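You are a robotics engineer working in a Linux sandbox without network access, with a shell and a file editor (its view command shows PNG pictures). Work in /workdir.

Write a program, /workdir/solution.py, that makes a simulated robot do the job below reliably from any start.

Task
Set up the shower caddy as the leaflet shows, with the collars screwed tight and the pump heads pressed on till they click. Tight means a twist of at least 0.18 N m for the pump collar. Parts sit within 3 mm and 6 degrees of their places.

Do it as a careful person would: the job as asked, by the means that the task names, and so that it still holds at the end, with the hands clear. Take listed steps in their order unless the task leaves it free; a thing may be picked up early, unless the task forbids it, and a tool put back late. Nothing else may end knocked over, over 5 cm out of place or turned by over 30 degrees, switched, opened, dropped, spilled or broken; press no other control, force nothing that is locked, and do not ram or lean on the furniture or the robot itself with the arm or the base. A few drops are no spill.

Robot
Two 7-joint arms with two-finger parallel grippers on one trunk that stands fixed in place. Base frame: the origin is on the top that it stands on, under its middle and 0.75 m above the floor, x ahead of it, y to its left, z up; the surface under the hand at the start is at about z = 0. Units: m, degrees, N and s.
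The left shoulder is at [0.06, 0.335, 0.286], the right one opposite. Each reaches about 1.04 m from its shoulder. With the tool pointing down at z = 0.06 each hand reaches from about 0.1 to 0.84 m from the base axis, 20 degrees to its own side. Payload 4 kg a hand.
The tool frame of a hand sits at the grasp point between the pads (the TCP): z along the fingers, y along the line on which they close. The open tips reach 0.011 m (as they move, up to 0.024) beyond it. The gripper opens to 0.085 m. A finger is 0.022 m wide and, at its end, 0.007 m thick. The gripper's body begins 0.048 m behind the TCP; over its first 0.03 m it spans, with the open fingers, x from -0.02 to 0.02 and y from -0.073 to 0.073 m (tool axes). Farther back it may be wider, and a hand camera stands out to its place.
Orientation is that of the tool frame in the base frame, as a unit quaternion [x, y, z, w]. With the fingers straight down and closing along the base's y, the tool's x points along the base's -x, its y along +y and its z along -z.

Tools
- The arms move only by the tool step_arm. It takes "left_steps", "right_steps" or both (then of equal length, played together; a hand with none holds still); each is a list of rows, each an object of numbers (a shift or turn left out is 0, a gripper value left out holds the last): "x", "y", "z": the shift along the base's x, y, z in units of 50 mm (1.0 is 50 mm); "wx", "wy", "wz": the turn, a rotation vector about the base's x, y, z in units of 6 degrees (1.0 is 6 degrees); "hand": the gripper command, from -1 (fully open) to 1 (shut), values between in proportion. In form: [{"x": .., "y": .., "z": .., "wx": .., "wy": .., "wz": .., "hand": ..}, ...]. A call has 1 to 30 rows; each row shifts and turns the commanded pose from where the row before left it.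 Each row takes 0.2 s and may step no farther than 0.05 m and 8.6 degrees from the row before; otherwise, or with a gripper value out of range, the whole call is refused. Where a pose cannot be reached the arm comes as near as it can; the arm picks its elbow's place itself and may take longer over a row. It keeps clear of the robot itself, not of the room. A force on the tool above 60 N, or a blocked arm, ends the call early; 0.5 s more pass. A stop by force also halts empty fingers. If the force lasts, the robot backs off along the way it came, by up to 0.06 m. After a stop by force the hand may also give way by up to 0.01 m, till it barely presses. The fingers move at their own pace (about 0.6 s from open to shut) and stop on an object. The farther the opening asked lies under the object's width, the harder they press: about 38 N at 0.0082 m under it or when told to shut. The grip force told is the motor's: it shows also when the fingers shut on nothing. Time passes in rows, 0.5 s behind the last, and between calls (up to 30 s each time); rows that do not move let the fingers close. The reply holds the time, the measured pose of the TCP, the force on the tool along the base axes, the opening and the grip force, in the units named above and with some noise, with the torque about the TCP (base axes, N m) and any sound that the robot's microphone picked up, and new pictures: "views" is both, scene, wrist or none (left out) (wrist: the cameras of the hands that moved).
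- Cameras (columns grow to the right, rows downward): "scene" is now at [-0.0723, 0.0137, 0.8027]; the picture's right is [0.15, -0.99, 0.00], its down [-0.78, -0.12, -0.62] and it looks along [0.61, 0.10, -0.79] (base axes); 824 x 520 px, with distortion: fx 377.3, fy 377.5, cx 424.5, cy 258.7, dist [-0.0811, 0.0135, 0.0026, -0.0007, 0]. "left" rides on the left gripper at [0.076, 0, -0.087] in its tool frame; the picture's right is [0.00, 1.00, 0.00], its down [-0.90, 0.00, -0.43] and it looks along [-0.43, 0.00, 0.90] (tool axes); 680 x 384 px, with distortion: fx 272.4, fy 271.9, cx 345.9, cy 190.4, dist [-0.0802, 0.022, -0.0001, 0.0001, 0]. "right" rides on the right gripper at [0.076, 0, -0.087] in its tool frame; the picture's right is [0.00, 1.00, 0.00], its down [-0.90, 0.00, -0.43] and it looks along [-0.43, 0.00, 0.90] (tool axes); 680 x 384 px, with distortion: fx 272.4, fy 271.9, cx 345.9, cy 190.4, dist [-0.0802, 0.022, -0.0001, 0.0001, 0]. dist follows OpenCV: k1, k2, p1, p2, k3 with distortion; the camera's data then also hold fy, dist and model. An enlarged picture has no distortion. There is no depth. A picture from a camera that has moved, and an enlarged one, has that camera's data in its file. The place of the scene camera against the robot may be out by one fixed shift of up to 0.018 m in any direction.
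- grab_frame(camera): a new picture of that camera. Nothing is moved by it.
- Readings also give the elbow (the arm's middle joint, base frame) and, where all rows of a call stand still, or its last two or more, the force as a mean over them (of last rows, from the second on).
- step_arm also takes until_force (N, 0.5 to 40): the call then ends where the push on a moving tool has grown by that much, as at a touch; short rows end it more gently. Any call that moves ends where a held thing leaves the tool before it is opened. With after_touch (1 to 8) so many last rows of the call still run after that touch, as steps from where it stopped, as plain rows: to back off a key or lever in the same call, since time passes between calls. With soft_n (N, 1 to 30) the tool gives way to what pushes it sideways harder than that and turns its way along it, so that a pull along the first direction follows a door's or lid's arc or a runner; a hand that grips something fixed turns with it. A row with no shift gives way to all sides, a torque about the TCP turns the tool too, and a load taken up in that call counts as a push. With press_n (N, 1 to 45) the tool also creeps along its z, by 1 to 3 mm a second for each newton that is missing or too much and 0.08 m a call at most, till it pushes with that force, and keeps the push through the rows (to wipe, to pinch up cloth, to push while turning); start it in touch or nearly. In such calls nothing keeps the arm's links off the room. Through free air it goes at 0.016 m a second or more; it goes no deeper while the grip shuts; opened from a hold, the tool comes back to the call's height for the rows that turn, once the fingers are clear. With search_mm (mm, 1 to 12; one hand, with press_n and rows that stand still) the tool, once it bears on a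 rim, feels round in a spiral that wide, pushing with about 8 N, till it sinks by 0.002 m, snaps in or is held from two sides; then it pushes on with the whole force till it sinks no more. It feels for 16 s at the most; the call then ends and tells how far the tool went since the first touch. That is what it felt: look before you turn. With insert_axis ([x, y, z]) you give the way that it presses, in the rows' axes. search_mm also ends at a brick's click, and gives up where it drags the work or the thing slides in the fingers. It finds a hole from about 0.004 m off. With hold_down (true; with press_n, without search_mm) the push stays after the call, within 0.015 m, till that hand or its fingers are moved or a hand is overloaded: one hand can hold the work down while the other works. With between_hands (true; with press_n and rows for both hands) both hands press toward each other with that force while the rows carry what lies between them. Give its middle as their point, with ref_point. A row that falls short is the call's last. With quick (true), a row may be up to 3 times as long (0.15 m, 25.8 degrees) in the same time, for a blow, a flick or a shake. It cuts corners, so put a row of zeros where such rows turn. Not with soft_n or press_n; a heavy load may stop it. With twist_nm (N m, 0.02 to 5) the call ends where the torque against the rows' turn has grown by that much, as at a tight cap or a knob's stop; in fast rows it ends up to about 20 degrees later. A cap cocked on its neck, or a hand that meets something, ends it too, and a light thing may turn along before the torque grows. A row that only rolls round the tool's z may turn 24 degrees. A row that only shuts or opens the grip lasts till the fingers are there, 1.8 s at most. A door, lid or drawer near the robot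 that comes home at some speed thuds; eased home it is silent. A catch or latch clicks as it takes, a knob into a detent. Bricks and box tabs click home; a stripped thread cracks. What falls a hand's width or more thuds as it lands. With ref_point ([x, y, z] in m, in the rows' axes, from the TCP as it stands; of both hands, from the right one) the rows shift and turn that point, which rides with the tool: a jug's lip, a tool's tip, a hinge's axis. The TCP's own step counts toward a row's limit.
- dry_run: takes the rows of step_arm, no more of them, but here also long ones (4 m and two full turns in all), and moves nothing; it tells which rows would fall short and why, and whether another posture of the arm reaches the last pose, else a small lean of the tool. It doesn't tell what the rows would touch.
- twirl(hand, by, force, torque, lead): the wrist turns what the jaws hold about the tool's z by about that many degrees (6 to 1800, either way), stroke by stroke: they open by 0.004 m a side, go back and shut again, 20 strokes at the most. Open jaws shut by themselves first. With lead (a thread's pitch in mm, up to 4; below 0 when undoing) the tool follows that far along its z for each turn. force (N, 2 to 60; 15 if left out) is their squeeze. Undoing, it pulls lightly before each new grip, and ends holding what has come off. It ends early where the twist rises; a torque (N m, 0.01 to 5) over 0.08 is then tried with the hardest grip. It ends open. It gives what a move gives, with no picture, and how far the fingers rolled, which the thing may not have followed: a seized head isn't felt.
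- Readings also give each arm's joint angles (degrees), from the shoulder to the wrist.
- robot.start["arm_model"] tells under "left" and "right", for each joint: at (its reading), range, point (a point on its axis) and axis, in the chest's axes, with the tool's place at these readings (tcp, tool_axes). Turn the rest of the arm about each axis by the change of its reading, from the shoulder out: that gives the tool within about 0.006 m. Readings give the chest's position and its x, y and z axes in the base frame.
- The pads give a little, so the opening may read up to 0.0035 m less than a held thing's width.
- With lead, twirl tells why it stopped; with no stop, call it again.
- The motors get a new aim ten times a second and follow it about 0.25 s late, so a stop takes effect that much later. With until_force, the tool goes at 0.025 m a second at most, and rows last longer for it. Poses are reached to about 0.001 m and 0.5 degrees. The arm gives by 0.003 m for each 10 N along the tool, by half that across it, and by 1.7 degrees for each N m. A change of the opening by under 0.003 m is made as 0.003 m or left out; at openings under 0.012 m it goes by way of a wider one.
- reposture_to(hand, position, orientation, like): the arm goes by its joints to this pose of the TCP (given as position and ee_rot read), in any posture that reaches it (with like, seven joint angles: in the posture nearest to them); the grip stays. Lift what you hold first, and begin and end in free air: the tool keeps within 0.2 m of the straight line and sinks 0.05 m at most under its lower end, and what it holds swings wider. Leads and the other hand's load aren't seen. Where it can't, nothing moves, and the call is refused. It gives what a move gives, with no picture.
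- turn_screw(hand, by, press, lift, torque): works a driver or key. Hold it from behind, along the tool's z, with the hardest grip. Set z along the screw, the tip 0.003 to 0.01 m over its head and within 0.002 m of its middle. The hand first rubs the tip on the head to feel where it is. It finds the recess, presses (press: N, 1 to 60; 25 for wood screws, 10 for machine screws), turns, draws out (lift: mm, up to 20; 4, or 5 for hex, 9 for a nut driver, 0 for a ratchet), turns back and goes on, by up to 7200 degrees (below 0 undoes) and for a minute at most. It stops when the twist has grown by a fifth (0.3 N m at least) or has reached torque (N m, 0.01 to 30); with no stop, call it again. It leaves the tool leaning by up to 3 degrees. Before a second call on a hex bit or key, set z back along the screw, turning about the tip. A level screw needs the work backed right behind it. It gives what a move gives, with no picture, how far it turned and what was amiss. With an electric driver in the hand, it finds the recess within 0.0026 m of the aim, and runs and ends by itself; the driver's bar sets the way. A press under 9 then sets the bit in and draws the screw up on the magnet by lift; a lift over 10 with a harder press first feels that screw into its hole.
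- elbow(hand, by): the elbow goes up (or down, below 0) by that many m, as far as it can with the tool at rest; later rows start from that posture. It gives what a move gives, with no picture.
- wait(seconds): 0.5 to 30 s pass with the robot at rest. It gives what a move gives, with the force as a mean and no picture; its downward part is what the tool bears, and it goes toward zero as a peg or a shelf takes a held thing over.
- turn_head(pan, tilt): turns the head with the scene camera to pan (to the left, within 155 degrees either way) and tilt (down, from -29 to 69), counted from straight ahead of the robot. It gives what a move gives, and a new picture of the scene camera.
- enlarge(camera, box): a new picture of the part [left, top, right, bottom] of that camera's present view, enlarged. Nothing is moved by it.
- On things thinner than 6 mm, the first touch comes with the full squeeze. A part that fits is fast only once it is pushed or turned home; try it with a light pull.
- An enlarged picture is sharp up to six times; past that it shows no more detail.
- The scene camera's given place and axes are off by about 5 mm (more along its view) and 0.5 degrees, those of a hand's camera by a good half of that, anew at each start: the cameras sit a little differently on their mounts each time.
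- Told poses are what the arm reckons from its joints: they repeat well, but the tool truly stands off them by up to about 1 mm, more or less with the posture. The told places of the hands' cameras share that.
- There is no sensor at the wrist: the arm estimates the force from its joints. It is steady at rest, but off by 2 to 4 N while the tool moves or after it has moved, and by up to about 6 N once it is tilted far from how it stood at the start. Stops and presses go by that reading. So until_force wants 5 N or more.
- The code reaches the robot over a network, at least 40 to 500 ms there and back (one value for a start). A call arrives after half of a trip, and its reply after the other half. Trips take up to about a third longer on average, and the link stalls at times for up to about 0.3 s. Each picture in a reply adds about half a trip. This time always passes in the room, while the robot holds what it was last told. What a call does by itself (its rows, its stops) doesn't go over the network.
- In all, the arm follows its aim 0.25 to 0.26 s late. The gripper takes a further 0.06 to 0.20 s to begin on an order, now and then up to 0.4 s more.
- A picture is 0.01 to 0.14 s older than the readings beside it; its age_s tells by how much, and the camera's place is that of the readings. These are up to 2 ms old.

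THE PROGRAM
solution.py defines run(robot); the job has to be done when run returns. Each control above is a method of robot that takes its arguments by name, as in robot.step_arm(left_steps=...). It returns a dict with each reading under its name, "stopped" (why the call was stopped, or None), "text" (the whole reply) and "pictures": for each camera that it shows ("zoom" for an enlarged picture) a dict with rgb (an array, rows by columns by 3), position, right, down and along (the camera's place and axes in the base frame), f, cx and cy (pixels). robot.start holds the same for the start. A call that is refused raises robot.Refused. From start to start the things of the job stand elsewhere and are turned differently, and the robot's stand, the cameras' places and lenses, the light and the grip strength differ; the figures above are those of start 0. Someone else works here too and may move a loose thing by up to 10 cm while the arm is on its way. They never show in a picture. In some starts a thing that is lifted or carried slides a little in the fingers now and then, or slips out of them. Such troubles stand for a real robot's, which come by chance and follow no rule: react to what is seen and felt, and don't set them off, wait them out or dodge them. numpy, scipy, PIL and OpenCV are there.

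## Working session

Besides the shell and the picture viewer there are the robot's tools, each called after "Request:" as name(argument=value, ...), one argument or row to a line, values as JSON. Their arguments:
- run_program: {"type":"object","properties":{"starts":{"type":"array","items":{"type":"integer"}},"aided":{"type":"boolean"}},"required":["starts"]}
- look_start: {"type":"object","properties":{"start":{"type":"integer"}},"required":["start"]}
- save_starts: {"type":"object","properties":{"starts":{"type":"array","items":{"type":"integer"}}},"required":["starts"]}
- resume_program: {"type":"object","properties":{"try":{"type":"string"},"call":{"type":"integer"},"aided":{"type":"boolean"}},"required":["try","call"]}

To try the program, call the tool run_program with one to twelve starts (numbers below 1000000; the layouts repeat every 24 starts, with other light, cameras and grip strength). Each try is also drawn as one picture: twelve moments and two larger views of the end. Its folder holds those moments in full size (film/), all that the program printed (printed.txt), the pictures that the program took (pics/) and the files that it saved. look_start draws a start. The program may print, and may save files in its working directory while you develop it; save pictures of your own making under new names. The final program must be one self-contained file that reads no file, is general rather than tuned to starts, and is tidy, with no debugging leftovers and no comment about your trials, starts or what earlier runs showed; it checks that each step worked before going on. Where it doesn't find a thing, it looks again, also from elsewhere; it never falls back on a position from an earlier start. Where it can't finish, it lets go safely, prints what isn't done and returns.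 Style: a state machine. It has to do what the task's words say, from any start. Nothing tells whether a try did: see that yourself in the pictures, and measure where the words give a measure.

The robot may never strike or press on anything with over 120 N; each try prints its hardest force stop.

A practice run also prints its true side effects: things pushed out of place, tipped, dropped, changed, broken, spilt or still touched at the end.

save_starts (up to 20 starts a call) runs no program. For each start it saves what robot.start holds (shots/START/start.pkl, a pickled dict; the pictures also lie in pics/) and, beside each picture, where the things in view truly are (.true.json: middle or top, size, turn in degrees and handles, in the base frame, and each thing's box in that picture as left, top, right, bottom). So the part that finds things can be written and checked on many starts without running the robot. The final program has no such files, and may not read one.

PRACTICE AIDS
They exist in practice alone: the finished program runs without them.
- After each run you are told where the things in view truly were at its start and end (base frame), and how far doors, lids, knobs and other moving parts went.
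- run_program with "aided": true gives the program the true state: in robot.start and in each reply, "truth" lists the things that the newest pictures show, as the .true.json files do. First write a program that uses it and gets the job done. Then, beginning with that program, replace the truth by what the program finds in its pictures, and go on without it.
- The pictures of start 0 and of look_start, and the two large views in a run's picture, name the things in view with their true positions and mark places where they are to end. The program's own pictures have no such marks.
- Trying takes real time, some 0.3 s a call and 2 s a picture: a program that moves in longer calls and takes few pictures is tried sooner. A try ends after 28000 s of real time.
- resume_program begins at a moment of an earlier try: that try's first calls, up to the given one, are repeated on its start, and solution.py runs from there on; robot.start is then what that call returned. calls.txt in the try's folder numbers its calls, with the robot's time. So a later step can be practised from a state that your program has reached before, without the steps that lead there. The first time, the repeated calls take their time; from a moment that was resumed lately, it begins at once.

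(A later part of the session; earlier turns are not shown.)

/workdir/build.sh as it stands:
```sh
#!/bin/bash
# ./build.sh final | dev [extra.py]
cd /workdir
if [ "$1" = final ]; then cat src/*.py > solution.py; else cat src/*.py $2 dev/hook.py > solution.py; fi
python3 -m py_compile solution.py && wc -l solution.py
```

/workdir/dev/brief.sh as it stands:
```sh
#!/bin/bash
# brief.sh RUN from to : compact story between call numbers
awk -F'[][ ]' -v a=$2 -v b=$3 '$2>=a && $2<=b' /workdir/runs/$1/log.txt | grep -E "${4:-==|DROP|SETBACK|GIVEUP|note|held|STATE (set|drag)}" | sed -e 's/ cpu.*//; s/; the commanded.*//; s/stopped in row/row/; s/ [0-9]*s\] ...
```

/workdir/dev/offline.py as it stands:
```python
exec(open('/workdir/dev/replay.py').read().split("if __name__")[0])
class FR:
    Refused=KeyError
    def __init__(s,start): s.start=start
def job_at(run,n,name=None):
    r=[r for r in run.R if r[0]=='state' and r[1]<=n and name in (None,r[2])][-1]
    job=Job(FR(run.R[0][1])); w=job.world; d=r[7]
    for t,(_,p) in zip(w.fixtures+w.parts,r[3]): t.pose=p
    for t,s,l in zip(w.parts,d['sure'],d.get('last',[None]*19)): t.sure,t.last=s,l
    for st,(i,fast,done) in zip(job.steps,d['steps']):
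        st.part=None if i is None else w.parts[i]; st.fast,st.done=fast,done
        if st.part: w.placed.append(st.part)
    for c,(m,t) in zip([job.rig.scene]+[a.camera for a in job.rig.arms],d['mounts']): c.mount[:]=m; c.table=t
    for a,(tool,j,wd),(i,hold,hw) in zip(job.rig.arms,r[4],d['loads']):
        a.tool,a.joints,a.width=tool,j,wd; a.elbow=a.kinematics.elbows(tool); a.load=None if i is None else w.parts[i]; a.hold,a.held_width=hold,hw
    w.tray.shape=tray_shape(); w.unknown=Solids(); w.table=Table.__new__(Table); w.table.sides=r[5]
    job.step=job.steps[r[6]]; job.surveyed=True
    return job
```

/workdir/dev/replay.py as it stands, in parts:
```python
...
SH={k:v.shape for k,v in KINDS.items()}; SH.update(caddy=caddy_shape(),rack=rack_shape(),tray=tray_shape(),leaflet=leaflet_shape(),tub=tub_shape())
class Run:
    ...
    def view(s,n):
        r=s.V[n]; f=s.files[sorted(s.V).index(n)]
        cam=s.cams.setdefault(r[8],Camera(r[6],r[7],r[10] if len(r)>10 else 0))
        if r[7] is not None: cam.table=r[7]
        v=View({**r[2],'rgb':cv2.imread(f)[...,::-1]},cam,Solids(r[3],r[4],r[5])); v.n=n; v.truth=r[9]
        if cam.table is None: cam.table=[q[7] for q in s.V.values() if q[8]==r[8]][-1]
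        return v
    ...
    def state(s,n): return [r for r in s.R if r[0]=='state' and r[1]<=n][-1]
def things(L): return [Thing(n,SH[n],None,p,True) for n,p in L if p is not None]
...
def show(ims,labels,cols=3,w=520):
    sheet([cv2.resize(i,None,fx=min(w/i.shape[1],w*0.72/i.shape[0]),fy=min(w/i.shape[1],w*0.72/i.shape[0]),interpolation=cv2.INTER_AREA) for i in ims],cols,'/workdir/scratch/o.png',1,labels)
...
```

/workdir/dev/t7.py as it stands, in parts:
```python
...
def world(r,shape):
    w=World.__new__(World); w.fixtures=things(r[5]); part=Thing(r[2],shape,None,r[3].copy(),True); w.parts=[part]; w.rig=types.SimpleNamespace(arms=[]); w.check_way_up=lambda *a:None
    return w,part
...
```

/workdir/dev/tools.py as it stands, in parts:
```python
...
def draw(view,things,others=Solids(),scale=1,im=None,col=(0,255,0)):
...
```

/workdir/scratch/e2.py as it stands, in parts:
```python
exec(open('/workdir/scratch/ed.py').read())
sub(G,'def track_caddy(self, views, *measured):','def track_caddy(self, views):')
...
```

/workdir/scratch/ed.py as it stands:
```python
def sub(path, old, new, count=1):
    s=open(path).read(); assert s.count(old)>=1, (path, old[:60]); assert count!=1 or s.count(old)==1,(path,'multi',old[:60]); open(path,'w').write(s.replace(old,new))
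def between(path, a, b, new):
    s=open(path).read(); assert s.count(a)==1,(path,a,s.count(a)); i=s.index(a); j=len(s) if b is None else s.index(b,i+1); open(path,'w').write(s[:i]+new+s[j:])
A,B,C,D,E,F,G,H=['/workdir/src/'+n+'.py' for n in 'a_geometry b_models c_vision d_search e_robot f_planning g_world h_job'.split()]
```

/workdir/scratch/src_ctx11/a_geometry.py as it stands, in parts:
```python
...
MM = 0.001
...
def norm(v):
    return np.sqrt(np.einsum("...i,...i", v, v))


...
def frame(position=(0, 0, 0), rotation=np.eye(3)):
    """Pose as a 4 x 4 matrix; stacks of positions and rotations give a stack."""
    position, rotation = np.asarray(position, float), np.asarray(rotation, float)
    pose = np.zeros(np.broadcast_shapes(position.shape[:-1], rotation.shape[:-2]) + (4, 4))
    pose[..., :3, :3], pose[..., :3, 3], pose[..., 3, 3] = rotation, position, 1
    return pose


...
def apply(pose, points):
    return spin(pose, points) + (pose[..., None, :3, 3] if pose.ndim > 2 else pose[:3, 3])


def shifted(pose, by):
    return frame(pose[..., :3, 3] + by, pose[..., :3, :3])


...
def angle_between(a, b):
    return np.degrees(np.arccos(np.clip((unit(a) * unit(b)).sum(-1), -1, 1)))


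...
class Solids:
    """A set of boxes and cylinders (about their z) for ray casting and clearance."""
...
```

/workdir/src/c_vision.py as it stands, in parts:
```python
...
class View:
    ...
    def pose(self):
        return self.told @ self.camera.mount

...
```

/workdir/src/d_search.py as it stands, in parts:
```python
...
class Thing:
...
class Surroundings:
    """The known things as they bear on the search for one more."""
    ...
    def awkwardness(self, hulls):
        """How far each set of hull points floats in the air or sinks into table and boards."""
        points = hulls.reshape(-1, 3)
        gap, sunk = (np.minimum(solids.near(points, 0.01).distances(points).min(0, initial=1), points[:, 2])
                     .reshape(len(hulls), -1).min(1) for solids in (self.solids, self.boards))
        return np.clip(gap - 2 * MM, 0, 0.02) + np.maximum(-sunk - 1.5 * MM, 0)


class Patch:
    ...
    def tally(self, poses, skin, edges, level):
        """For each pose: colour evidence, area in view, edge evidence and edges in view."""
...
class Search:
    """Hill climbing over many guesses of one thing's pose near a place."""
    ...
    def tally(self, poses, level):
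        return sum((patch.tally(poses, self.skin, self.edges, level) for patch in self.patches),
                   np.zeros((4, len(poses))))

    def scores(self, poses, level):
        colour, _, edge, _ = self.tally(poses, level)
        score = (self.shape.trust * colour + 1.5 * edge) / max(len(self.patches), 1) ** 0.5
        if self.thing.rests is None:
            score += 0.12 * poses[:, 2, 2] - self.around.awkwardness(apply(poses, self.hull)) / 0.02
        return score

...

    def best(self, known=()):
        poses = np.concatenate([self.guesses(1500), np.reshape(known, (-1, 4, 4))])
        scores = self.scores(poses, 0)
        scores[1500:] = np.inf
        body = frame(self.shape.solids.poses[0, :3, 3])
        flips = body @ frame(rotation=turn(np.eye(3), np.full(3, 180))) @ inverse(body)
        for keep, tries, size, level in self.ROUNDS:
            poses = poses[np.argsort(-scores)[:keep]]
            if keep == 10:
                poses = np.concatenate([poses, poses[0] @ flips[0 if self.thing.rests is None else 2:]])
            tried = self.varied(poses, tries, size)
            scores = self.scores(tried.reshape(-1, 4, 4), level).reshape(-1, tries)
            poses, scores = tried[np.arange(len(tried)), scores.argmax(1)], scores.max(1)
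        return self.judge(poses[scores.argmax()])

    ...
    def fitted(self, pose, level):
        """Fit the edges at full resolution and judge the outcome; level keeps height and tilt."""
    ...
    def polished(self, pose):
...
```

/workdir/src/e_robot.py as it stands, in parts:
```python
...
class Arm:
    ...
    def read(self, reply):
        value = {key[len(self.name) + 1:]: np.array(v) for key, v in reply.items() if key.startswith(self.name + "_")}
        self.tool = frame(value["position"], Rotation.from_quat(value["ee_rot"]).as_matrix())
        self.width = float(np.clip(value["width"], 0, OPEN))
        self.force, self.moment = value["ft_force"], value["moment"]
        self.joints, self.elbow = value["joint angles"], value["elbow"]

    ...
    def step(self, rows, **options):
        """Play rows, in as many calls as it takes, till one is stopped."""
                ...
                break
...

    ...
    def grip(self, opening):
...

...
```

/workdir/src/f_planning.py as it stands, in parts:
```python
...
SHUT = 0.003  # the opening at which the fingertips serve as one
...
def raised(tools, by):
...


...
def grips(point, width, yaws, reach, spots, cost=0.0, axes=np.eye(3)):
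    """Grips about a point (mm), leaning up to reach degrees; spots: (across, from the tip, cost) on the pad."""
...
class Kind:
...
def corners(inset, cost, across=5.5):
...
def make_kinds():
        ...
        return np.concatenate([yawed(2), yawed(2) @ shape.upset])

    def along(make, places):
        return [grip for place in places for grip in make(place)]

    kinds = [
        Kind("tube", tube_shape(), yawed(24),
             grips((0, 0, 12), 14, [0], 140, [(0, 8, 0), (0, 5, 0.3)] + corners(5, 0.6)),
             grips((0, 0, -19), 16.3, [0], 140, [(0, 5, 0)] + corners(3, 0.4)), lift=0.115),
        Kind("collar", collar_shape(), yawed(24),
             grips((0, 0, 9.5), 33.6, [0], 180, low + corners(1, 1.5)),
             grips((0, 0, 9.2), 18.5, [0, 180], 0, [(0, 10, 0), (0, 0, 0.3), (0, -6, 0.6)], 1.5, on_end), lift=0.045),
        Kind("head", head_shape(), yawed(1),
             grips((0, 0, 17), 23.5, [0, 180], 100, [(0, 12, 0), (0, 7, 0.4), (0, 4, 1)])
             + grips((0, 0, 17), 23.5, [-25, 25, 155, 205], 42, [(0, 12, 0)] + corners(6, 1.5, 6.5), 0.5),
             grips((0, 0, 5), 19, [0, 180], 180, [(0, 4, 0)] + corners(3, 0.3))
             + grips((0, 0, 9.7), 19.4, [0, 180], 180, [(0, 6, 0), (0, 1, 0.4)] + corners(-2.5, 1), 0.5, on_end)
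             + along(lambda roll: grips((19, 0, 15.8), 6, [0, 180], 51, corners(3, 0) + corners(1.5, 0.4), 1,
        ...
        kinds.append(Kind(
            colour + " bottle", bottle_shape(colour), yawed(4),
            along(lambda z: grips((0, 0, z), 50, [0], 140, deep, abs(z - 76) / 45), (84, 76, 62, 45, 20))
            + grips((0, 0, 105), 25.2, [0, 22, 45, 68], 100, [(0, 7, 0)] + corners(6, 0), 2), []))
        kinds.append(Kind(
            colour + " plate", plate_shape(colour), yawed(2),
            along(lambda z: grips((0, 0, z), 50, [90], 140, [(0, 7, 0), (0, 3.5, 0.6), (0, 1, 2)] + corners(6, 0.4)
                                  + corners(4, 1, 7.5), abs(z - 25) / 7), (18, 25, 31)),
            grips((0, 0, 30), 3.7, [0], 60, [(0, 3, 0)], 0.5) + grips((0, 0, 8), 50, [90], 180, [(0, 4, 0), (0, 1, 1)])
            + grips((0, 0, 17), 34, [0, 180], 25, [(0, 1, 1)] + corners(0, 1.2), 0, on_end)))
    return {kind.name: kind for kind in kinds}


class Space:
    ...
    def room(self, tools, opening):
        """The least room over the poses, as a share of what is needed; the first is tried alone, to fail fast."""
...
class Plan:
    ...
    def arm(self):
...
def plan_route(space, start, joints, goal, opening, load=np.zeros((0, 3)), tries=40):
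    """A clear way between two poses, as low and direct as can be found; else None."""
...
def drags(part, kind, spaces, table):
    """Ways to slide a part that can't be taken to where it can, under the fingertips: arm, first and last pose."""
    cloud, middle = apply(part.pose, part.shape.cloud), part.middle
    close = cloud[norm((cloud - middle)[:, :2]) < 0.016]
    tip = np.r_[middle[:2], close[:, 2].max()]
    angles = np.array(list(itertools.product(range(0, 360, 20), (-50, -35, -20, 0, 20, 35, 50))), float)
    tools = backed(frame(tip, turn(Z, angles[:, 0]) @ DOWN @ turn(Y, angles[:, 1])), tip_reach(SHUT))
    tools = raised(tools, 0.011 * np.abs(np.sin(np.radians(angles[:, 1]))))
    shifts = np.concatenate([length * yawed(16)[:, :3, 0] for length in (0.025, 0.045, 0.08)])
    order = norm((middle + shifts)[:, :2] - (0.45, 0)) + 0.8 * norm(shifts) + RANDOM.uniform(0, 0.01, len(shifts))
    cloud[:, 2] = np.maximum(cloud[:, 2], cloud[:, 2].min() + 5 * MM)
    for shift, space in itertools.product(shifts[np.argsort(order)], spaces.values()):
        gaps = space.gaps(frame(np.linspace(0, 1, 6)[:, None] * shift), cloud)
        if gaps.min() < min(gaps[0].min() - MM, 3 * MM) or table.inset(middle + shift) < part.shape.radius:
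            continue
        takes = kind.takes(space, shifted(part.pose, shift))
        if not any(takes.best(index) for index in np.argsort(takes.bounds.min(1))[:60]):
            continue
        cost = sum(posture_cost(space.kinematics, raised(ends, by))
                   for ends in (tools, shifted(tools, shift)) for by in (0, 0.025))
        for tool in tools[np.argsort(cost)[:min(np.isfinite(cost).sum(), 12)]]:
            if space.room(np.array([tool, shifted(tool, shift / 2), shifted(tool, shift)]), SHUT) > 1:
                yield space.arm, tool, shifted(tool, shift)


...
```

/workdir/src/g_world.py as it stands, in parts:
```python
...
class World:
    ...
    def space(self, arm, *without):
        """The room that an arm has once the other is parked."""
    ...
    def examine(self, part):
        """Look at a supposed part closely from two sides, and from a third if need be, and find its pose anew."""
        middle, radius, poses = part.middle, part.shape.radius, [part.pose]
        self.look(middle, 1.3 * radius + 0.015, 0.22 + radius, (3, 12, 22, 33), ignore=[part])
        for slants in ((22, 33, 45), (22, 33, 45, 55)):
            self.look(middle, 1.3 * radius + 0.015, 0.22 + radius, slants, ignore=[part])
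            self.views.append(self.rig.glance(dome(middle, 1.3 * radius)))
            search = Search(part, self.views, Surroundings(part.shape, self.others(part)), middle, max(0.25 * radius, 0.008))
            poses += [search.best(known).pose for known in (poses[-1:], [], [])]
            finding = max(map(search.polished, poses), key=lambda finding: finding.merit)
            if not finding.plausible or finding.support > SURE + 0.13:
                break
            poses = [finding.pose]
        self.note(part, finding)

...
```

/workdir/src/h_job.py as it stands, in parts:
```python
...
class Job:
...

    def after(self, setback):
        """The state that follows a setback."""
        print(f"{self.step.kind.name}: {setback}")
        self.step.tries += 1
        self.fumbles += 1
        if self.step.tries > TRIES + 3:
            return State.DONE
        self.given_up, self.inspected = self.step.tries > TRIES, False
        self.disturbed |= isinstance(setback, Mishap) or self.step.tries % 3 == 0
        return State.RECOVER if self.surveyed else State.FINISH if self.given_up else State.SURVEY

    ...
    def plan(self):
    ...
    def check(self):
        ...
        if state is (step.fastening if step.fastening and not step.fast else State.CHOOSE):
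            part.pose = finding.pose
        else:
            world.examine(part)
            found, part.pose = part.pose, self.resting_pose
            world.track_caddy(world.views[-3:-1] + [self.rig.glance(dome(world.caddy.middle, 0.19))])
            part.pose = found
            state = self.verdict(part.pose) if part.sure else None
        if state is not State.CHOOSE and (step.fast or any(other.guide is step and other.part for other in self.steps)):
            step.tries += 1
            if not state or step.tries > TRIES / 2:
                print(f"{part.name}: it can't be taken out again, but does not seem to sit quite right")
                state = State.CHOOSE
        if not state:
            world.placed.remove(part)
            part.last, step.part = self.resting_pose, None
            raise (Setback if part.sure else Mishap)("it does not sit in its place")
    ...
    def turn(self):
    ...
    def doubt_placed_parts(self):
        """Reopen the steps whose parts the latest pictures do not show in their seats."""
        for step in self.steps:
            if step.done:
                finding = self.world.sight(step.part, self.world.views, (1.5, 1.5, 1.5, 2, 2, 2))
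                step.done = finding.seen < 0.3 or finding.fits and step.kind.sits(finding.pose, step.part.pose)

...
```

View /workdir/scratch/o.png

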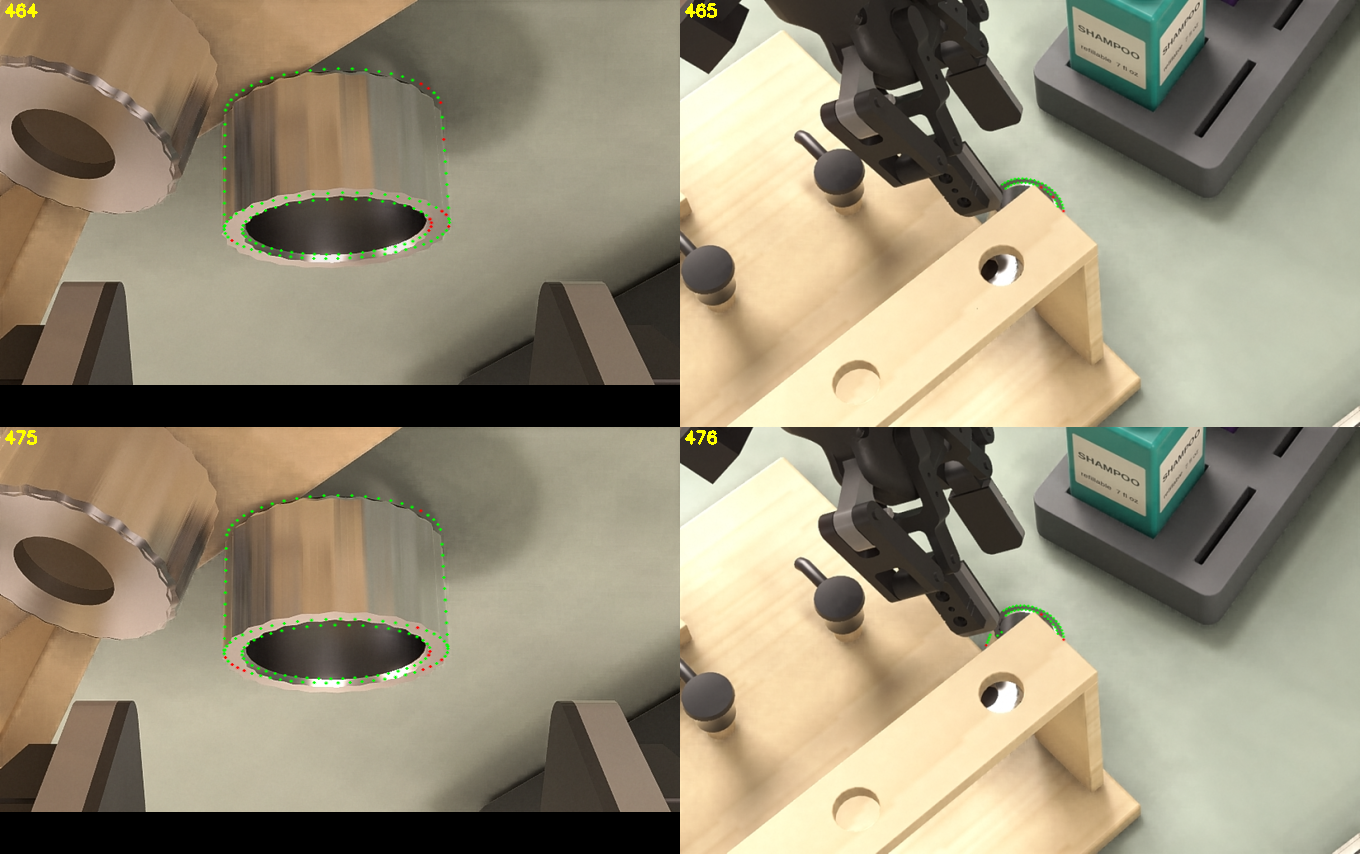

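```bash
cd /workdir && export OMP_NUM_THREADS=1 OPENBLAS_NUM_THREADS=1 && python3 - <<'E'
exec(open('scratch/ed.py').read())
sub(F,"""             grips((0, 0, -19), 16.3, [0], 140, [(0, 5, 0)] + corners(3, 0.4)), lift=0.115),""",
"""             grips((0, 0, -19), 16.3, [0], 140, [(0, 5, 0)] + corners(3, 0.4))
             + along(lambda z: grips((0, 0, z), 5, [0], 140, [(0, 2, 0)] + corners(2, 0.4), 1), (-56, -80)), lift=0.115),""")
sub(F,"""            if space.room(np.array([tool, shifted(tool, shift / 2), shifted(tool, shift)]), SHUT) > 1:
                yield space.arm, tool, shifted(tool, shift)""","""            if (space.room(np.array([tool, shifted(tool, shift / 2), shifted(tool, shift)]), SHUT) > 1
                    and plan_route(space + part.solids, arm.tool, arm.joints, raised(tool, 0.025), SHUT, tries=10)):
                yield arm, tool, shifted(tool, shift)""")
sub(F,"for shift, space in itertools.product(shifts[np.argsort(order)], spaces.values()):","for shift, (arm, space) in itertools.product(shifts[np.argsort(order)], spaces.items()):")
E
dev/brief.sh 020_start15 212 290 "==|DROP|SETBACK|note|look|step_arm" 140 | head -50; grep -i -m3 -A3 "side effects\|dropped" runs/020_start15/*.txt | grep -v log.txt | head; ls runs/020_start15 | head -20
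```

```text
[217] step_arm right {} heard: thud F [0.0,0.9,0.1] w 0.0451
[218] DROP collar row 6/20 [225.7,67.1,184.1] y30.3 t4.1
[218] SETBACK collar in carry : dropped on purpose
[225] note collar [219.5,103.1,10.0] y-85.9 t0.0 p0.47 c0.66 s1.64
[227] look [0.22,0.1,0.02] #227 eye [0.26,0.02,0.24] 6s
[229] look [0.22,0.1,0.02] #229 eye [0.38,0.16,0.19] 5s
[233] look [0.22,0.1,0.02] #233 eye [0.15,0.16,0.24] 11s
[234] note collar [218.5,102.6,33.6] y-97.9 t150.8 p0.35 c0.48 s1.46
[236] look [0.19,-0.02,0.03] #236 eye [0.18,0.08,0.4] 3s
[237] note collar [538.0,-120.8,114.5] y58.0 t9.5 p0.19 c-0.49 s-0.48
[239] look [0.16,0.22,0.03] #239 eye [0.26,0.22,0.4] 5s
[240] note collar [538.0,-120.8,114.5] y58.0 t9.5 p0.19 c-0.49 s-0.48
[242] look [0.33,0.05,0.04] #242 eye [0.51,0.05,0.37] 5s
[243] note collar [537.9,-121.0,114.5] y58.1 t9.3 p0.20 c-0.51 s-0.38
[245] look [0.28,-0.14,0.03] #245 eye [0.11,-0.2,0.37] 7s
[246] note collar [537.9,-121.0,114.5] y58.1 t9.3 p0.20 c-0.51 s-0.38
[248] look [0.32,-0.17,0.03] #248 eye [0.46,-0.29,0.37] 9s
[249] note collar [537.9,-121.0,114.5] y58.1 t9.3 p0.20 c-0.51 s-0.38
[251] look [0.3,-0.17,0.03] #251 eye [0.35,-0.42,0.31] 6s
[252] note collar [537.5,-121.2,114.8] y57.9 t9.7 p0.18 c-0.49 s-0.47
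[254] look [0.31,-0.18,0.03] #254 eye [0.57,-0.18,0.32] 6s
[255] note collar [537.5,-121.2,114.8] y57.9 t9.7 p0.18 c-0.49 s-0.47
[257] look [0.33,-0.18,0.03] #257 eye [0.28,0.07,0.32] 5s
[258] note collar [532.9,-118.8,115.9] y58.3 t10.6 p0.24 c-0.46 s-0.33
[261] look [0.31,-0.18,0.03] #261 eye [0.19,-0.4,0.31] 12s
[262] note collar [579.4,-54.7,114.5] y58.1 t0.4 p0.09 c0.29 s0.16
[264] look [0.32,-0.18,0.03] #264 eye [0.33,-0.16,0.41] 7s
[265] == collar right cost 3.9 lean 17 w 34 from [182.3,106.8,6.3] y-18.8 t21.0
[278] step_arm right {'until_force': 6} row 14 (right hand): FORCE F [-0.3,-0.7,1.3] w 0.0331
--
--
--
runs/020_start15/printed.txt:purple bottle: dropped on purpose
runs/020_start15/printed.txt:tube: dropped on purpose
runs/020_start15/printed.txt:collar: dropped on purpose
runs/020_start15/printed.txt-collar: it is not to be found
runs/020_start15/printed.txt-GIVEUP collar
runs/020_start15/printed.txt-teal plate: dropped on purpose
calls.txt
film
film.png
log.txt
pics
printed.txt
rec.pkl
solution.py
```

```bash
cd /workdir && export OMP_NUM_THREADS=1 OPENBLAS_NUM_THREADS=1 && cat > scratch/p5.py <<'E'
exec(open('/workdir/dev/offline.py').read())
import sys
run=Run(sys.argv[1]); name=sys.argv[2]; ims=[];lab=[]
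for n in map(int,sys.argv[3:]):
    n=min(run.V,key=lambda k:abs(k-n)); v=run.view(n); im=v.rgb[...,::-1].copy(); st=run.state(n)
    T=things(st[3]); draw(v,[(t.shape,t.pose) for t in T if name in t.name],Solids(),im=im); ims.append(im); lab.append(str(n))
show(ims,lab,3 if len(ims)>4 else 2,520 if len(ims)>4 else 680)
E
python3 scratch/p5.py 020_start15 collar 227 229 233 236
```

```text
(no output)
```

View /workdir/scratch/o.png

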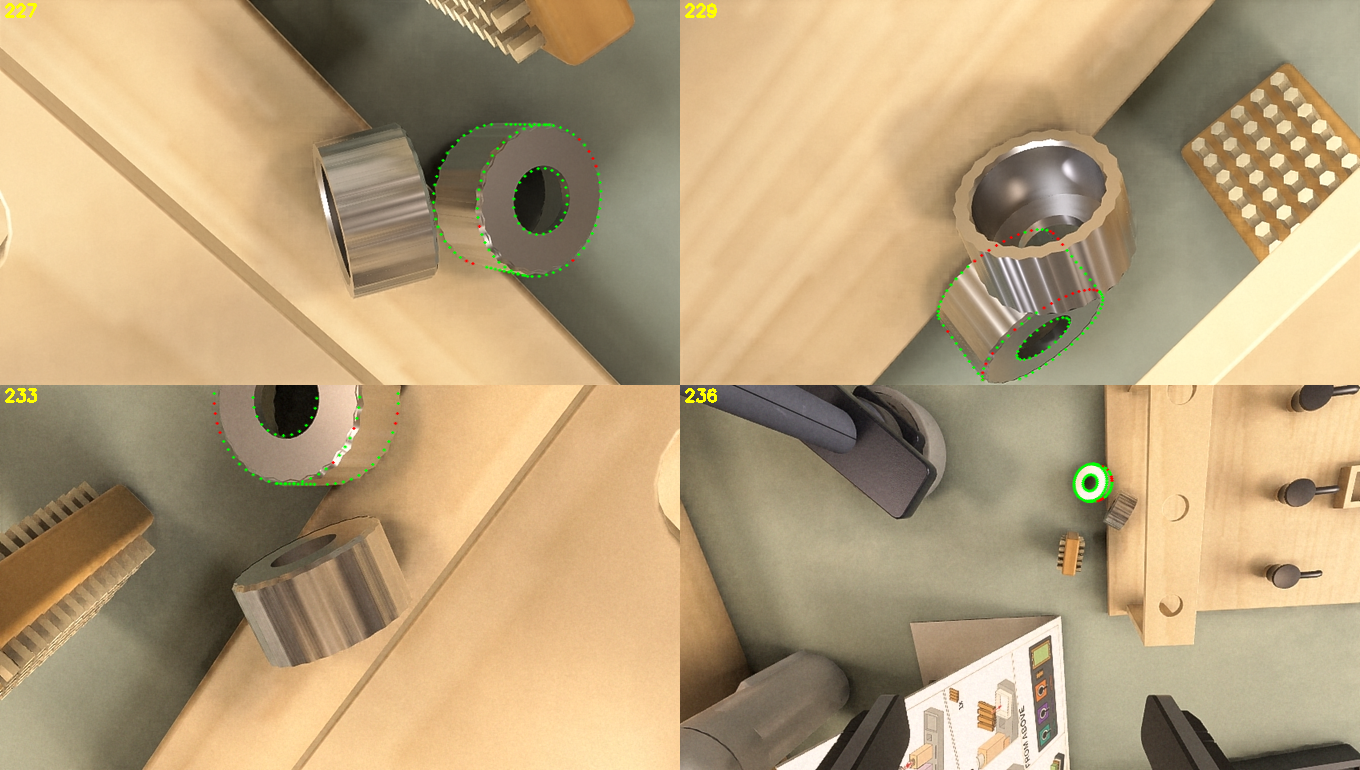

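```bash
cd /workdir && export OMP_NUM_THREADS=1 OPENBLAS_NUM_THREADS=1 && cat > scratch/p6.py <<'E'
exec(open('/workdir/dev/offline.py').read())
run=Run('020_start15'); st=run.state(227); T=things(st[3])
views=[run.view(n) for n in sorted(run.V) if 219<=n<=234]; print([v.n for v in views])
part=Thing('collar',SH['collar']); T=[t for t in T if not(t.name=='collar' and t.pose[2,3]>0.1)]
middle=np.array([.2195,.1031,.019])
def P(p): return f"{(apply(p,part.shape.middle)*1000).round(1).tolist()} z{p[:3,2].round(2)}"
s=Search(part,views,Surroundings(part.shape,T),middle,0.008); print([v.n for v in s.views],len(s.patches))
for i in range(6):
    b=s.best(); f=s.polished(b.pose); print(P(b.pose),f's{b.score:.2f} c{b.colour:.2f} e{b.edge:.2f} ->',P(f.pose),f'p{f.support:.2f} s{f.score:.2f}')
best=[]
for yaw in range(0,360,15):
  for dx,dy in itertools.product((-4,0,4),repeat=2):
    p=frame(middle*(1,1,0)+(dx*MM,dy*MM,0.027),turn(Z,yaw)@turn(X,90))@frame(-part.shape.middle)
    best.append(s.fitted(p,False))
for f in sorted(best,key=lambda f:-f.support)[:3]: print('side',P(f.pose),f'p{f.support:.2f} s{f.score:.2f} c{f.colour:.2f} e{f.edge:.2f} coarse {s.scores(f.pose[None],0)[0]:.2f} awk {s.around.awkwardness(apply(f.pose,s.hull)[None])}')
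E
python3 scratch/p6.py
```

```text
[221, 222, 223, 224, 225, 227, 229, 230, 233, 234]
[227, 229, 230, 233] 4
[215.0, 102.8, 24.9] z[0.49 0.02 0.87] s1.63 c0.53 e0.15 -> [212.8, 102.3, 23.8] z[0.58 0.06 0.82] p0.33 s1.30
[214.9, 102.5, 24.2] z[0.49 0.01 0.87] s1.63 c0.53 e0.16 -> [212.9, 102.3, 23.9] z[0.57 0.05 0.82] p0.33 s1.33
[215.2, 102.5, 23.3] z[0.45 0.11 0.88] s1.57 c0.51 e0.17 -> [214.0, 101.9, 23.7] z[0.5  0.12 0.86] p0.34 s1.42
[214.9, 102.1, 25.2] z[0.53 0.1  0.84] s1.64 c0.54 e0.16 -> [213.6, 101.7, 25.1] z[0.6  0.17 0.78] p0.34 s1.44
[215.4, 102.3, 24.2] z[0.47 0.12 0.87] s1.62 c0.52 e0.16 -> [213.6, 101.6, 25.1] z[0.59 0.18 0.79] p0.33 s1.40
[216.9, 103.9, 19.2] z[ 0.11 -0.01  0.99] s1.51 c0.48 e0.15 -> [219.4, 104.3, 19.3] z[0. 0. 1.] p0.31 s1.14
side [216.3, 102.1, 27.0] z[-0.98 -0.22  0.01] p0.61 s1.14 c0.04 e0.38 coarse 1.15 awk [0.]
side [216.3, 102.1, 27.0] z[-0.98 -0.22  0.01] p0.61 s1.15 c0.04 e0.38 coarse 1.17 awk [0.]
side [216.3, 102.1, 27.0] z[-0.98 -0.22  0.01] p0.61 s1.14 c0.04 e0.38 coarse 1.15 awk [0.]
```

```bash
cd /workdir && export OMP_NUM_THREADS=1 OPENBLAS_NUM_THREADS=1 && python3 - <<'E'
exec(open('scratch/ed.py').read())
sub(D,"    def scores(self, poses, level):\n        colour, _, edge, _ = self.tally(poses, level)\n        score = (self.shape.trust * colour + 1.5 * edge)","    def scores(self, poses, level, heed=1.0):\n        colour, _, edge, _ = self.tally(poses, level)\n        score = (heed * self.shape.trust * colour + 1.5 * edge)")
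sub(D,"    def best(self, known=()):\n","    def best(self, known=(), heed=1.0):\n        \"\"\"Climb from random and known poses; heed scales the weight of the colour.\"\"\"\n")
sub(D,"scores = self.scores(poses, 0)\n","scores = self.scores(poses, 0, heed)\n")
sub(D,"self.scores(tried.reshape(-1, 4, 4), level).reshape","self.scores(tried.reshape(-1, 4, 4), level, heed).reshape")
sub(G,"poses += [search.best(known).pose for known in (poses[-1:], [], [])]","poses += [search.best(poses[-1:]).pose] + [search.best(heed=heed).pose for heed in (1, 0.4, 0.15, 0)]")
s=open('scratch/p6.py').read()
s=s.replace("for i in range(6):\n    b=s.best()","for i in (0.4,0.4,0.4,.15,.15,.15,0,0,0):\n    b=s.best(heed=i)").split("best=[]")[0]
open('scratch/p6.py','w').write(s)
E
python3 scratch/p6.py; grep -n "def collar_shape" -A4 src/b_models.py
```

```text
[221, 222, 223, 224, 225, 227, 229, 230, 233, 234]
[227, 229, 230, 233] 4
[216.1, 102.4, 27.0] z[-0.98 -0.2   0.04] s1.20 c0.07 e0.39 -> [216.2, 102.0, 26.8] z[-0.97 -0.23  0.  ] p0.60 s1.13
[216.1, 102.4, 27.1] z[-0.98 -0.2   0.02] s1.15 c0.04 e0.39 -> [216.2, 102.1, 26.8] z[-0.97 -0.22  0.  ] p0.60 s1.14
[216.4, 102.1, 27.1] z[-0.98 -0.21  0.03] s1.19 c0.06 e0.39 -> [216.2, 102.0, 26.8] z[-0.97 -0.22  0.  ] p0.60 s1.12
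[216.1, 102.4, 27.7] z[-0.97 -0.22  0.03] s1.16 c0.05 e0.39 -> [215.6, 102.0, 27.4] z[-0.97 -0.22  0.06] p0.58 s1.11
[216.2, 102.3, 26.8] z[-0.98 -0.2   0.05] s1.18 c0.06 e0.39 -> [216.2, 102.0, 26.8] z[-0.97 -0.23  0.  ] p0.60 s1.13
[216.3, 102.4, 27.3] z[-0.98 -0.22  0.02] s1.21 c0.07 e0.39 -> [215.6, 102.0, 27.4] z[-0.97 -0.22  0.05] p0.59 s1.17
[216.1, 102.5, 27.3] z[-0.98 -0.21  0.03] s1.16 c0.03 e0.39 -> [216.2, 102.0, 26.8] z[-0.97 -0.22  0.  ] p0.60 s1.13
[216.5, 102.4, 27.1] z[-0.98 -0.21  0.  ] s1.17 c0.05 e0.39 -> [216.2, 102.0, 26.8] z[-0.97 -0.22  0.  ] p0.60 s1.13
[216.4, 102.3, 27.1] z[-0.98 -0.22  0.02] s1.18 c0.05 e0.39 -> [216.2, 102.0, 26.8] z[-0.97 -0.23  0.  ] p0.60 s1.13
34:def collar_shape():
35-    shape = Shape("chrome white grey black", 2).cylinder(33.6, 0, 18.5).bore(14.7, 18.5, 1).bore(28.3, 0, -1)
36-    shape.skin = shape.skin[np.abs(shape.skin[:, 5]) > 0.5]
37-    return shape
38-
```

```bash
cd /workdir && export OMP_NUM_THREADS=1 OPENBLAS_NUM_THREADS=1 && sed -i 's/for heed in (1, 0.4, 0.15, 0)\]/for heed in (1, 0.4, 0.1)]/' src/g_world.py && grep -nE "SETBACK|GIVEUP|DROP|SOUGHT" runs/020_start1/log.txt | cut -c1-120 | sed -n 14,70p; grep -E "DROP.*plate|note.*plate" runs/020_start15/log.txt | cut -c1-150 | head
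```

```text
354:[328 911s]   SOUGHT head True 17s
390:[370 994s] SETBACK head in set_down : it had to be put down
416:[380 1013s]   SOUGHT head True 10s
426:[394 1039s] SETBACK tube in check : it does not sit in its place
471:[438 1126s]   SOUGHT tube False 94s
499:[487 1228s]   SOUGHT tube False 125s
500:[487 1228s] SETBACK tube in find : it is not to be found
501:[487 1228s] GIVEUP tube
533:[505 1269s] SETBACK head in set_down : it had to be put down
559:[517 1295s]   SOUGHT head True 10s
566:[527 1310s] SETBACK tube in check : it does not sit in its place
607:[568 1392s]   SOUGHT tube False 87s
637:[617 1493s]   SOUGHT tube False 131s
638:[617 1493s] SETBACK tube in find : it is not to be found
639:[617 1493s] GIVEUP tube
680:[669 1622s] DROP teal plate row 11/48 [510.8, -234.8, 210.7] y145.8 t27.1
681:[669 1622s] SETBACK teal plate in carry : dropped on purpose
706:[681 1643s]   SOUGHT teal plate True 18s
740:[732 1759s] DROP purple plate row 29/35 [535.5, 58.2, 120.8] y-174.2 t16.5
741:[732 1759s] SETBACK purple plate in carry : dropped on purpose
766:[744 1779s]   SOUGHT purple plate True 18s
773:[754 1798s] SETBACK tube in check : it does not sit in its place
816:[799 1907s]   SOUGHT tube False 130s
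844:[849 2039s]   SOUGHT tube False 156s
845:[849 2039s] SETBACK tube in find : it is not to be found
846:[849 2039s] GIVEUP tube
866:[853 2044s] SETBACK purple plate in plan : there is no way to move it
871:[858 2063s]   SOUGHT purple plate True 19s
872:[858 2063s] SETBACK purple plate in plan : there is no way to move it
894:[867 2087s]   SOUGHT purple plate True 12s
895:[867 2087s] SETBACK purple plate in plan : there is no way to move it
900:[873 2113s]   SOUGHT purple plate True 28s
901:[873 2113s] SETBACK purple plate in plan : there is no way to move it
906:[879 2134s]   SOUGHT purple plate True 22s
907:[879 2134s] SETBACK purple plate in plan : there is no way to move it
929:[888 2158s]   SOUGHT purple plate True 13s
930:[888 2158s] SETBACK purple plate in plan : there is no way to move it
936:[894 2183s]   SOUGHT purple plate True 26s
937:[894 2183s] SETBACK purple plate in plan : there is no way to move it
942:[901 2211s]   SOUGHT purple plate True 28s
943:[901 2211s] SETBACK purple plate in plan : there is no way to move it
944:[901 2211s] GIVEUP purple plate
969:[913 2248s] DROP orange plate row 7/26 [476.1, -265.2, 208.5] y114.0 t5.5
970:[913 2248s] SETBACK orange plate in carry : dropped on purpose
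993:[925 2265s]   SOUGHT orange plate True 20s
1017:[961 2350s] DROP dish row 18/25 [360.2, -3.3, 118.4] y4.6 t0.3
1018:[961 2350s] SETBACK dish in carry : dropped on purpose
1041:[973 2369s]   SOUGHT dish True 18s
[396 1004s] DROP teal plate row 16/19 [543.3, -208.6, 38.6] y-121.5 t0.2
```

```bash
cd /workdir && export OMP_NUM_THREADS=1 OPENBLAS_NUM_THREADS=1 && dev/brief.sh 020_start1 854 868 "note|look" 140; python3 scratch/p5.py 020_start1 "purple plate" 855 857 864 866
```

```text
[855] look [0.54,0.04,0.03] #855 eye [0.56,0.09,0.28] 13s
[857] look [0.54,0.04,0.03] #857 eye [0.67,0.16,0.21] 4s
[858] note purple plate [537.6,59.0,31.6] y1.8 t90.0 p0.71 c0.77 s4.08 TRUE[0.9,1.0,0.4] t90 y-178.0
[864] look [0.54,0.04,0.03] #864 eye [0.56,0.09,0.28] 6s
[866] look [0.54,0.04,0.03] #866 eye [0.67,0.16,0.21] 5s
[867] note purple plate [537.6,59.2,31.6] y1.8 t90.0 p0.69 c0.76 s4.05 TRUE[0.9,0.8,0.4] t90 y-178.0
```

View /workdir/scratch/o.png

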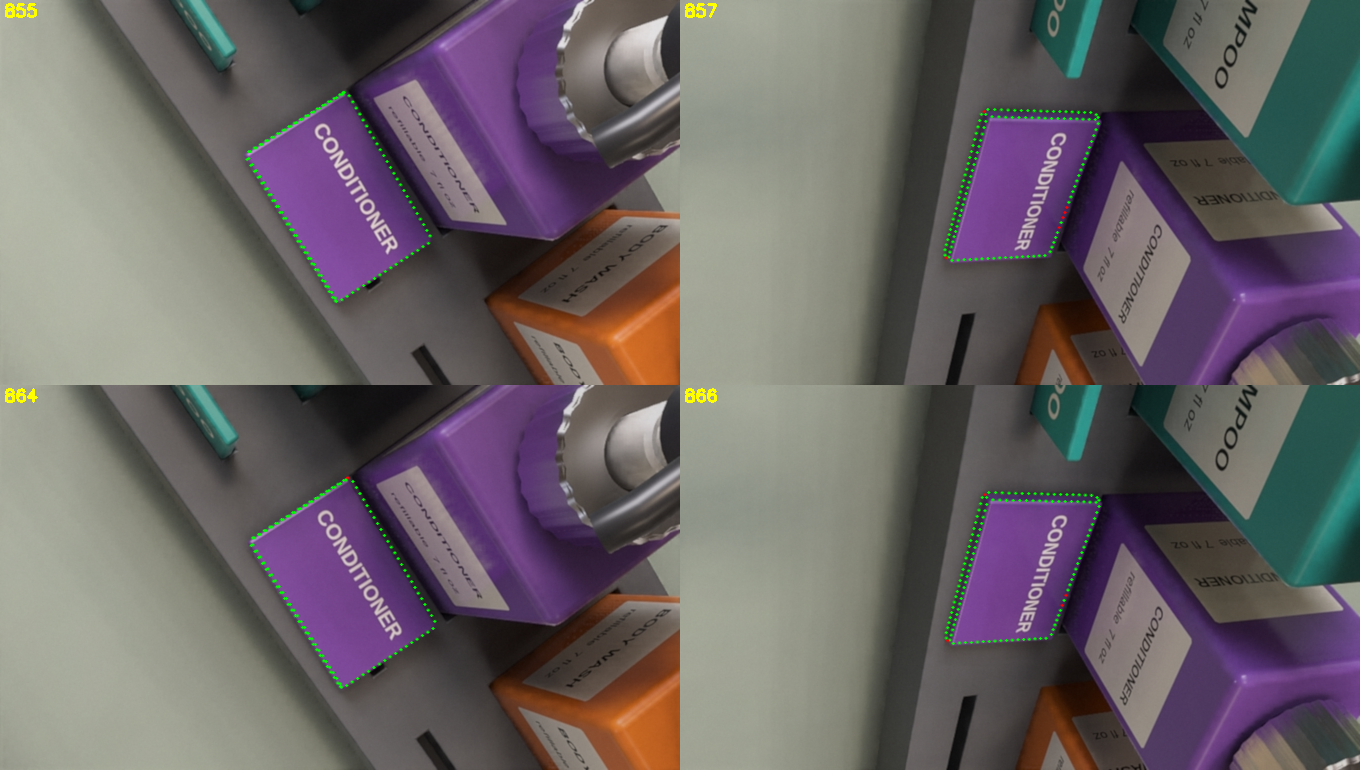

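```bash
cd /workdir && export OMP_NUM_THREADS=1 OPENBLAS_NUM_THREADS=1 && python3 - <<'E'
exec(open('scratch/ed.py').read())
sub(F,"""            grips((0, 0, 30), 3.7, [0], 60, [(0, 3, 0)], 0.5) + grips((0, 0, 8), 50, [90], 180, [(0, 4, 0), (0, 1, 1)])
""","""            grips((0, 0, 30), 3.7, [0], 60, [(0, 3, 0)], 0.5) + grips((0, 0, 8), 50, [90], 180, [(0, 4, 0), (0, 1, 1)])
            + along(lambda z: grips((0, 0, z), 50, [90], 152, corners(1.5, 2, 8)), (8, 26))
""")
sub(F,"""    for shift, (arm, space) in itertools.product(shifts[np.argsort(order)], spaces.items()):
""","""    tools = tools[[min(space.room(tool[None], SHUT) for space in spaces.values()) > 1
                   or max(space.room(tool[None], SHUT) for space in spaces.values()) > 1 for tool in tools]]
    for shift, (arm, space) in itertools.product(shifts[np.argsort(order)], spaces.items()):
""")
sub(F,"""    tools = tools[[min(space.room(tool[None], SHUT) for space in spaces.values()) > 1
                   or max(space.room(tool[None], SHUT) for space in spaces.values()) > 1 for tool in tools]]
""","""    tools = tools[[any(space.room(tool[None], SHUT) > 1 for space in spaces.values()) for tool in tools]]
""")
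sub(F,"itertools.product(shifts[np.argsort(order)], spaces.items()):","itertools.product(shifts[np.argsort(order)], spaces.items()) if len(tools) else ():")
E
cat > scratch/p7.py <<'E'
exec(open('/workdir/dev/offline.py').read())
import sys,time
run=Run(sys.argv[1]); job=job_at(run,int(sys.argv[2]),'plan'); t=time.time()
def mv(p): return f'{p.arm.name} cost {p.cost:.1f} lean {angle_between(p.take.tool[:3,2],-Z):.0f} w {p.take.grip.width*1000:.0f} open {p.take.opening} {"" if p.leave else "PICKUP"}' + (' THEN ' + mv(p.then) if p.then else '')
s=job.plan(); print(s,time.time()-t, mv(job.move) if job.move else '')
part=job.part; spaces={a:job.world.space(a,part) for a in job.rig.arms}; t=time.time()
d=next(drags(part,job.kinds[part.name],spaces,job.world.table),None); print(d and (d[0].name,(d[2]-d[1])[:3,3].round(3),angle_between(d[1][:3,2],-Z)),time.time()-t)
E
python3 scratch/p7.py 020_start1 853
```

```text
State.APPROACH 6.532748699188232 left cost 6.7 lean 40 w 50 open 0.066  THEN right cost 6.7 lean 77 w 50 open 0.062 
('left', array([-0.032,  0.032,  0.   ]), np.float64(34.999999999999986)) 0.8988091945648193
```

```bash
cd /workdir && python3 - <<'E'
exec(open('scratch/ed.py').read())
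sub(H,"""    def after(self, setback):""","""    def covered(self, step):
        \"\"\"Whether a later step's part already sits on this one's.\"\"\"
        return any(other.part and norm((other.seat - step.seat)[:2, 3]) < MM
                   for other in self.steps[self.steps.index(step) + 1:])

    def after(self, setback):""")
sub(H,"(step.fast or any(other.guide is step and other.part for other in self.steps)):","(step.fast or self.covered(step)):")
sub(H,"            if step.done:\n                finding","            if step.done and not self.covered(step):\n                finding")
E
grep -hE "SETBACK.*left the tool" runs/0{18,19,20}_*/log.txt | cut -c1-130; grep -n -B12 -A3 "dish" runs/020_start0/printed.txt | grep -c .; grep -nE "sight dish" runs/020_start0/log.txt | tail -12 | cut -c1-190
```

```text
[266 775s] SETBACK head in approach : the right arm was stopped: stopped in row 3 (right hand): the held thing left the tool; the 
[409 1106s] SETBACK grid in carry : the right arm was stopped: stopped in row 9 (right hand): the held thing left the tool; the co
[435 1100s] SETBACK brush in carry : the left arm was stopped: stopped in row 27 (left hand): the held thing left the tool; the co
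[407 1050s] SETBACK grid in carry : the right arm was stopped: stopped in row 3 (right hand): the held thing left the tool; the co
[312 918s] SETBACK teal plate in approach : the left arm was stopped: stopped in row 3 (left hand): the held thing left the tool; 
[227 440s] SETBACK orange plate in carry : the right arm was stopped: stopped in row 6 (right hand): the held thing left the tool;
[296 576s] SETBACK soap in find : the right arm was stopped: stopped in row 4 (right hand): the held thing left the tool; the comm
[85 196s] SETBACK orange bottle in drag : the right arm was stopped: stopped in row 4 (right hand): the held thing left the tool; 
[405 1012s] SETBACK teal plate in carry : the right arm was stopped: stopped in row 5 (right hand): the held thing left the tool; 
[779 1805s] SETBACK grid in drag : the right arm was stopped: stopped in row 5 (right hand): the held thing left the tool; the com
[84 176s] SETBACK purple bottle in align : the right arm was stopped: stopped in row 3 (right hand): the held thing left the tool;
[900 1812s] SETBACK purple plate in grasp : the left arm was stopped: stopped in row 6 (left hand): the held thing left the tool; 
[451 1161s] SETBACK teal plate in take_stock : the left arm was stopped: stopped in row 3 (left hand): the held thing left the too
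16
1162:[1183 2634s]   sight dish #[1181, 1182, 1183] d[-0.4, -0.4, 0.2] r[-0.4, 0.2, -0.0] p0.78 (0.00:0.0/0.00:0.0/0.78:2.0) c0.08 TRUE[0.2, 0.0, 0.6] t13 y-102.0
1203:[1202 2673s]   sight dish #[1200, 1201, 1202] d[-0.4, -0.4, 0.2] r[-0.3, 0.2, -0.0] p0.77 (0.00:0.0/0.00:0.0/0.77:2.0) c0.07 TRUE[0.2, 0.0, 0.6] t13 y-102.0
1244:[1221 2710s]   sight dish #[1219, 1220, 1221] d[-0.4, -0.4, 0.2] r[-0.3, 0.2, -0.0] p0.78 (0.00:0.0/0.00:0.0/0.78:2.0) c0.04 TRUE[0.2, 0.0, 0.6] t13 y-102.0
1287:[1241 2758s]   sight dish #[1239, 1240, 1241] d[-0.4, -0.4, 0.2] r[-0.4, 0.2, -0.0] p0.78 (0.00:0.0/0.00:0.0/0.78:2.0) c0.04 TRUE[0.2, 0.0, 0.6] t13 y-102.0
1374:[1309 2922s]   sight dish #[1308, 1309] d[-1.4, 0.2, 0.9] r[-0.0, 0.3, -0.1] p0.75 (0.76:1.5/0.72:1.5) c0.56 TRUE[1.2, -0.4, -0.1] t13 y-102.0
1390:[1321 2944s]   sight dish #[1320, 1321] d[0.6, -0.0, 0.5] r[-0.5, -0.0, -0.2] p0.84 (0.86:1.5/0.77:0.9) c0.67 TRUE[1.1, 0.9, -0.5] t0 y-23.0
1403:[1331 2964s]   sight dish #[1330] d[-0.0, 0.2, 0.0] r[-0.0, -0.0, -0.2] p0.78 (0.78:0.2) c-0.20 TRUE[1.7, 0.5, -0.0] t0 y-23.0
1441:[1351 3000s]   sight dish #[1349, 1350, 1351] d[-0.3, -0.3, -0.1] r[1.4, -0.3, -0.1] p0.52 (0.48:0.3/0.00:0.0/0.51:0.3) c-0.34 UNFIT TRUE[1.0, 1.0, 0.1] t0 y-23.0
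1453:[1360 3014s]   sight dish #[1359, 1360] d[-0.3, -0.1, 1.0] r[-0.7, 0.3, -0.2] p0.70 (0.59:0.2/0.70:0.3) c-0.33 TRUE[0.9, 0.4, -1.0] t0 y-23.0
1504:[1391 3069s]   sight dish #[1389, 1390, 1391] d[-0.3, -1.1, 0.0] r[0.9, 0.4, 0.6] p0.52 (0.47:0.2/0.00:0.0/0.49:0.2) c-0.35 UNFIT TRUE[0.9, 1.7, -0.0] t0 y-23.0
1545:[1429 3142s]   sight dish #[1428, 1429] d[0.5, -0.2, 0.1] r[-0.8, 1.2, 0.1] p0.57 (0.59:0.1/0.36:0.1) c-0.34 UNFIT TRUE[-0.0, 0.5, -0.1] t0 y-23.0
1617:[1488 3277s]   sight dish #[1483, 1485, 1488] d[0.4, -1.3, 1.9] r[-0.6, 1.3, -0.2] p0.58 (0.28:0.1/0.43:0.3/0.68:0.5) c-0.18 TRUE[-0.1, 1.8, -1.9] t0 y-23.0
```

```bash
cd /workdir && export OMP_NUM_THREADS=1 OPENBLAS_NUM_THREADS=1
python3 -c "
import json; json.dump(dict(seed=2,p=[0.1]*19,upto=19),open('scratch/drop.json','w'))"; ./build.sh dev dev/drop.py; python3 -c "
import ast; ast.parse(open('solution.py').read()); print('ok')"; timeout 300 python3 scratch/p7.py 020_start7 459; du -sh runs; df -h /workdir | tail -1
```

```text
2868 solution.py
ok
State.APPROACH 5.941798210144043 right cost 3.3 lean 11 w 6 open 0.022  THEN left cost 3.3 lean 57 w 24 open 0.036 
('left', array([-0.042, -0.017,  0.   ]), np.float64(19.999999999999993)) 0.27193784713745117
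4.1G	runs
/dev/vda        252G  5.7G   76G   7% /
```

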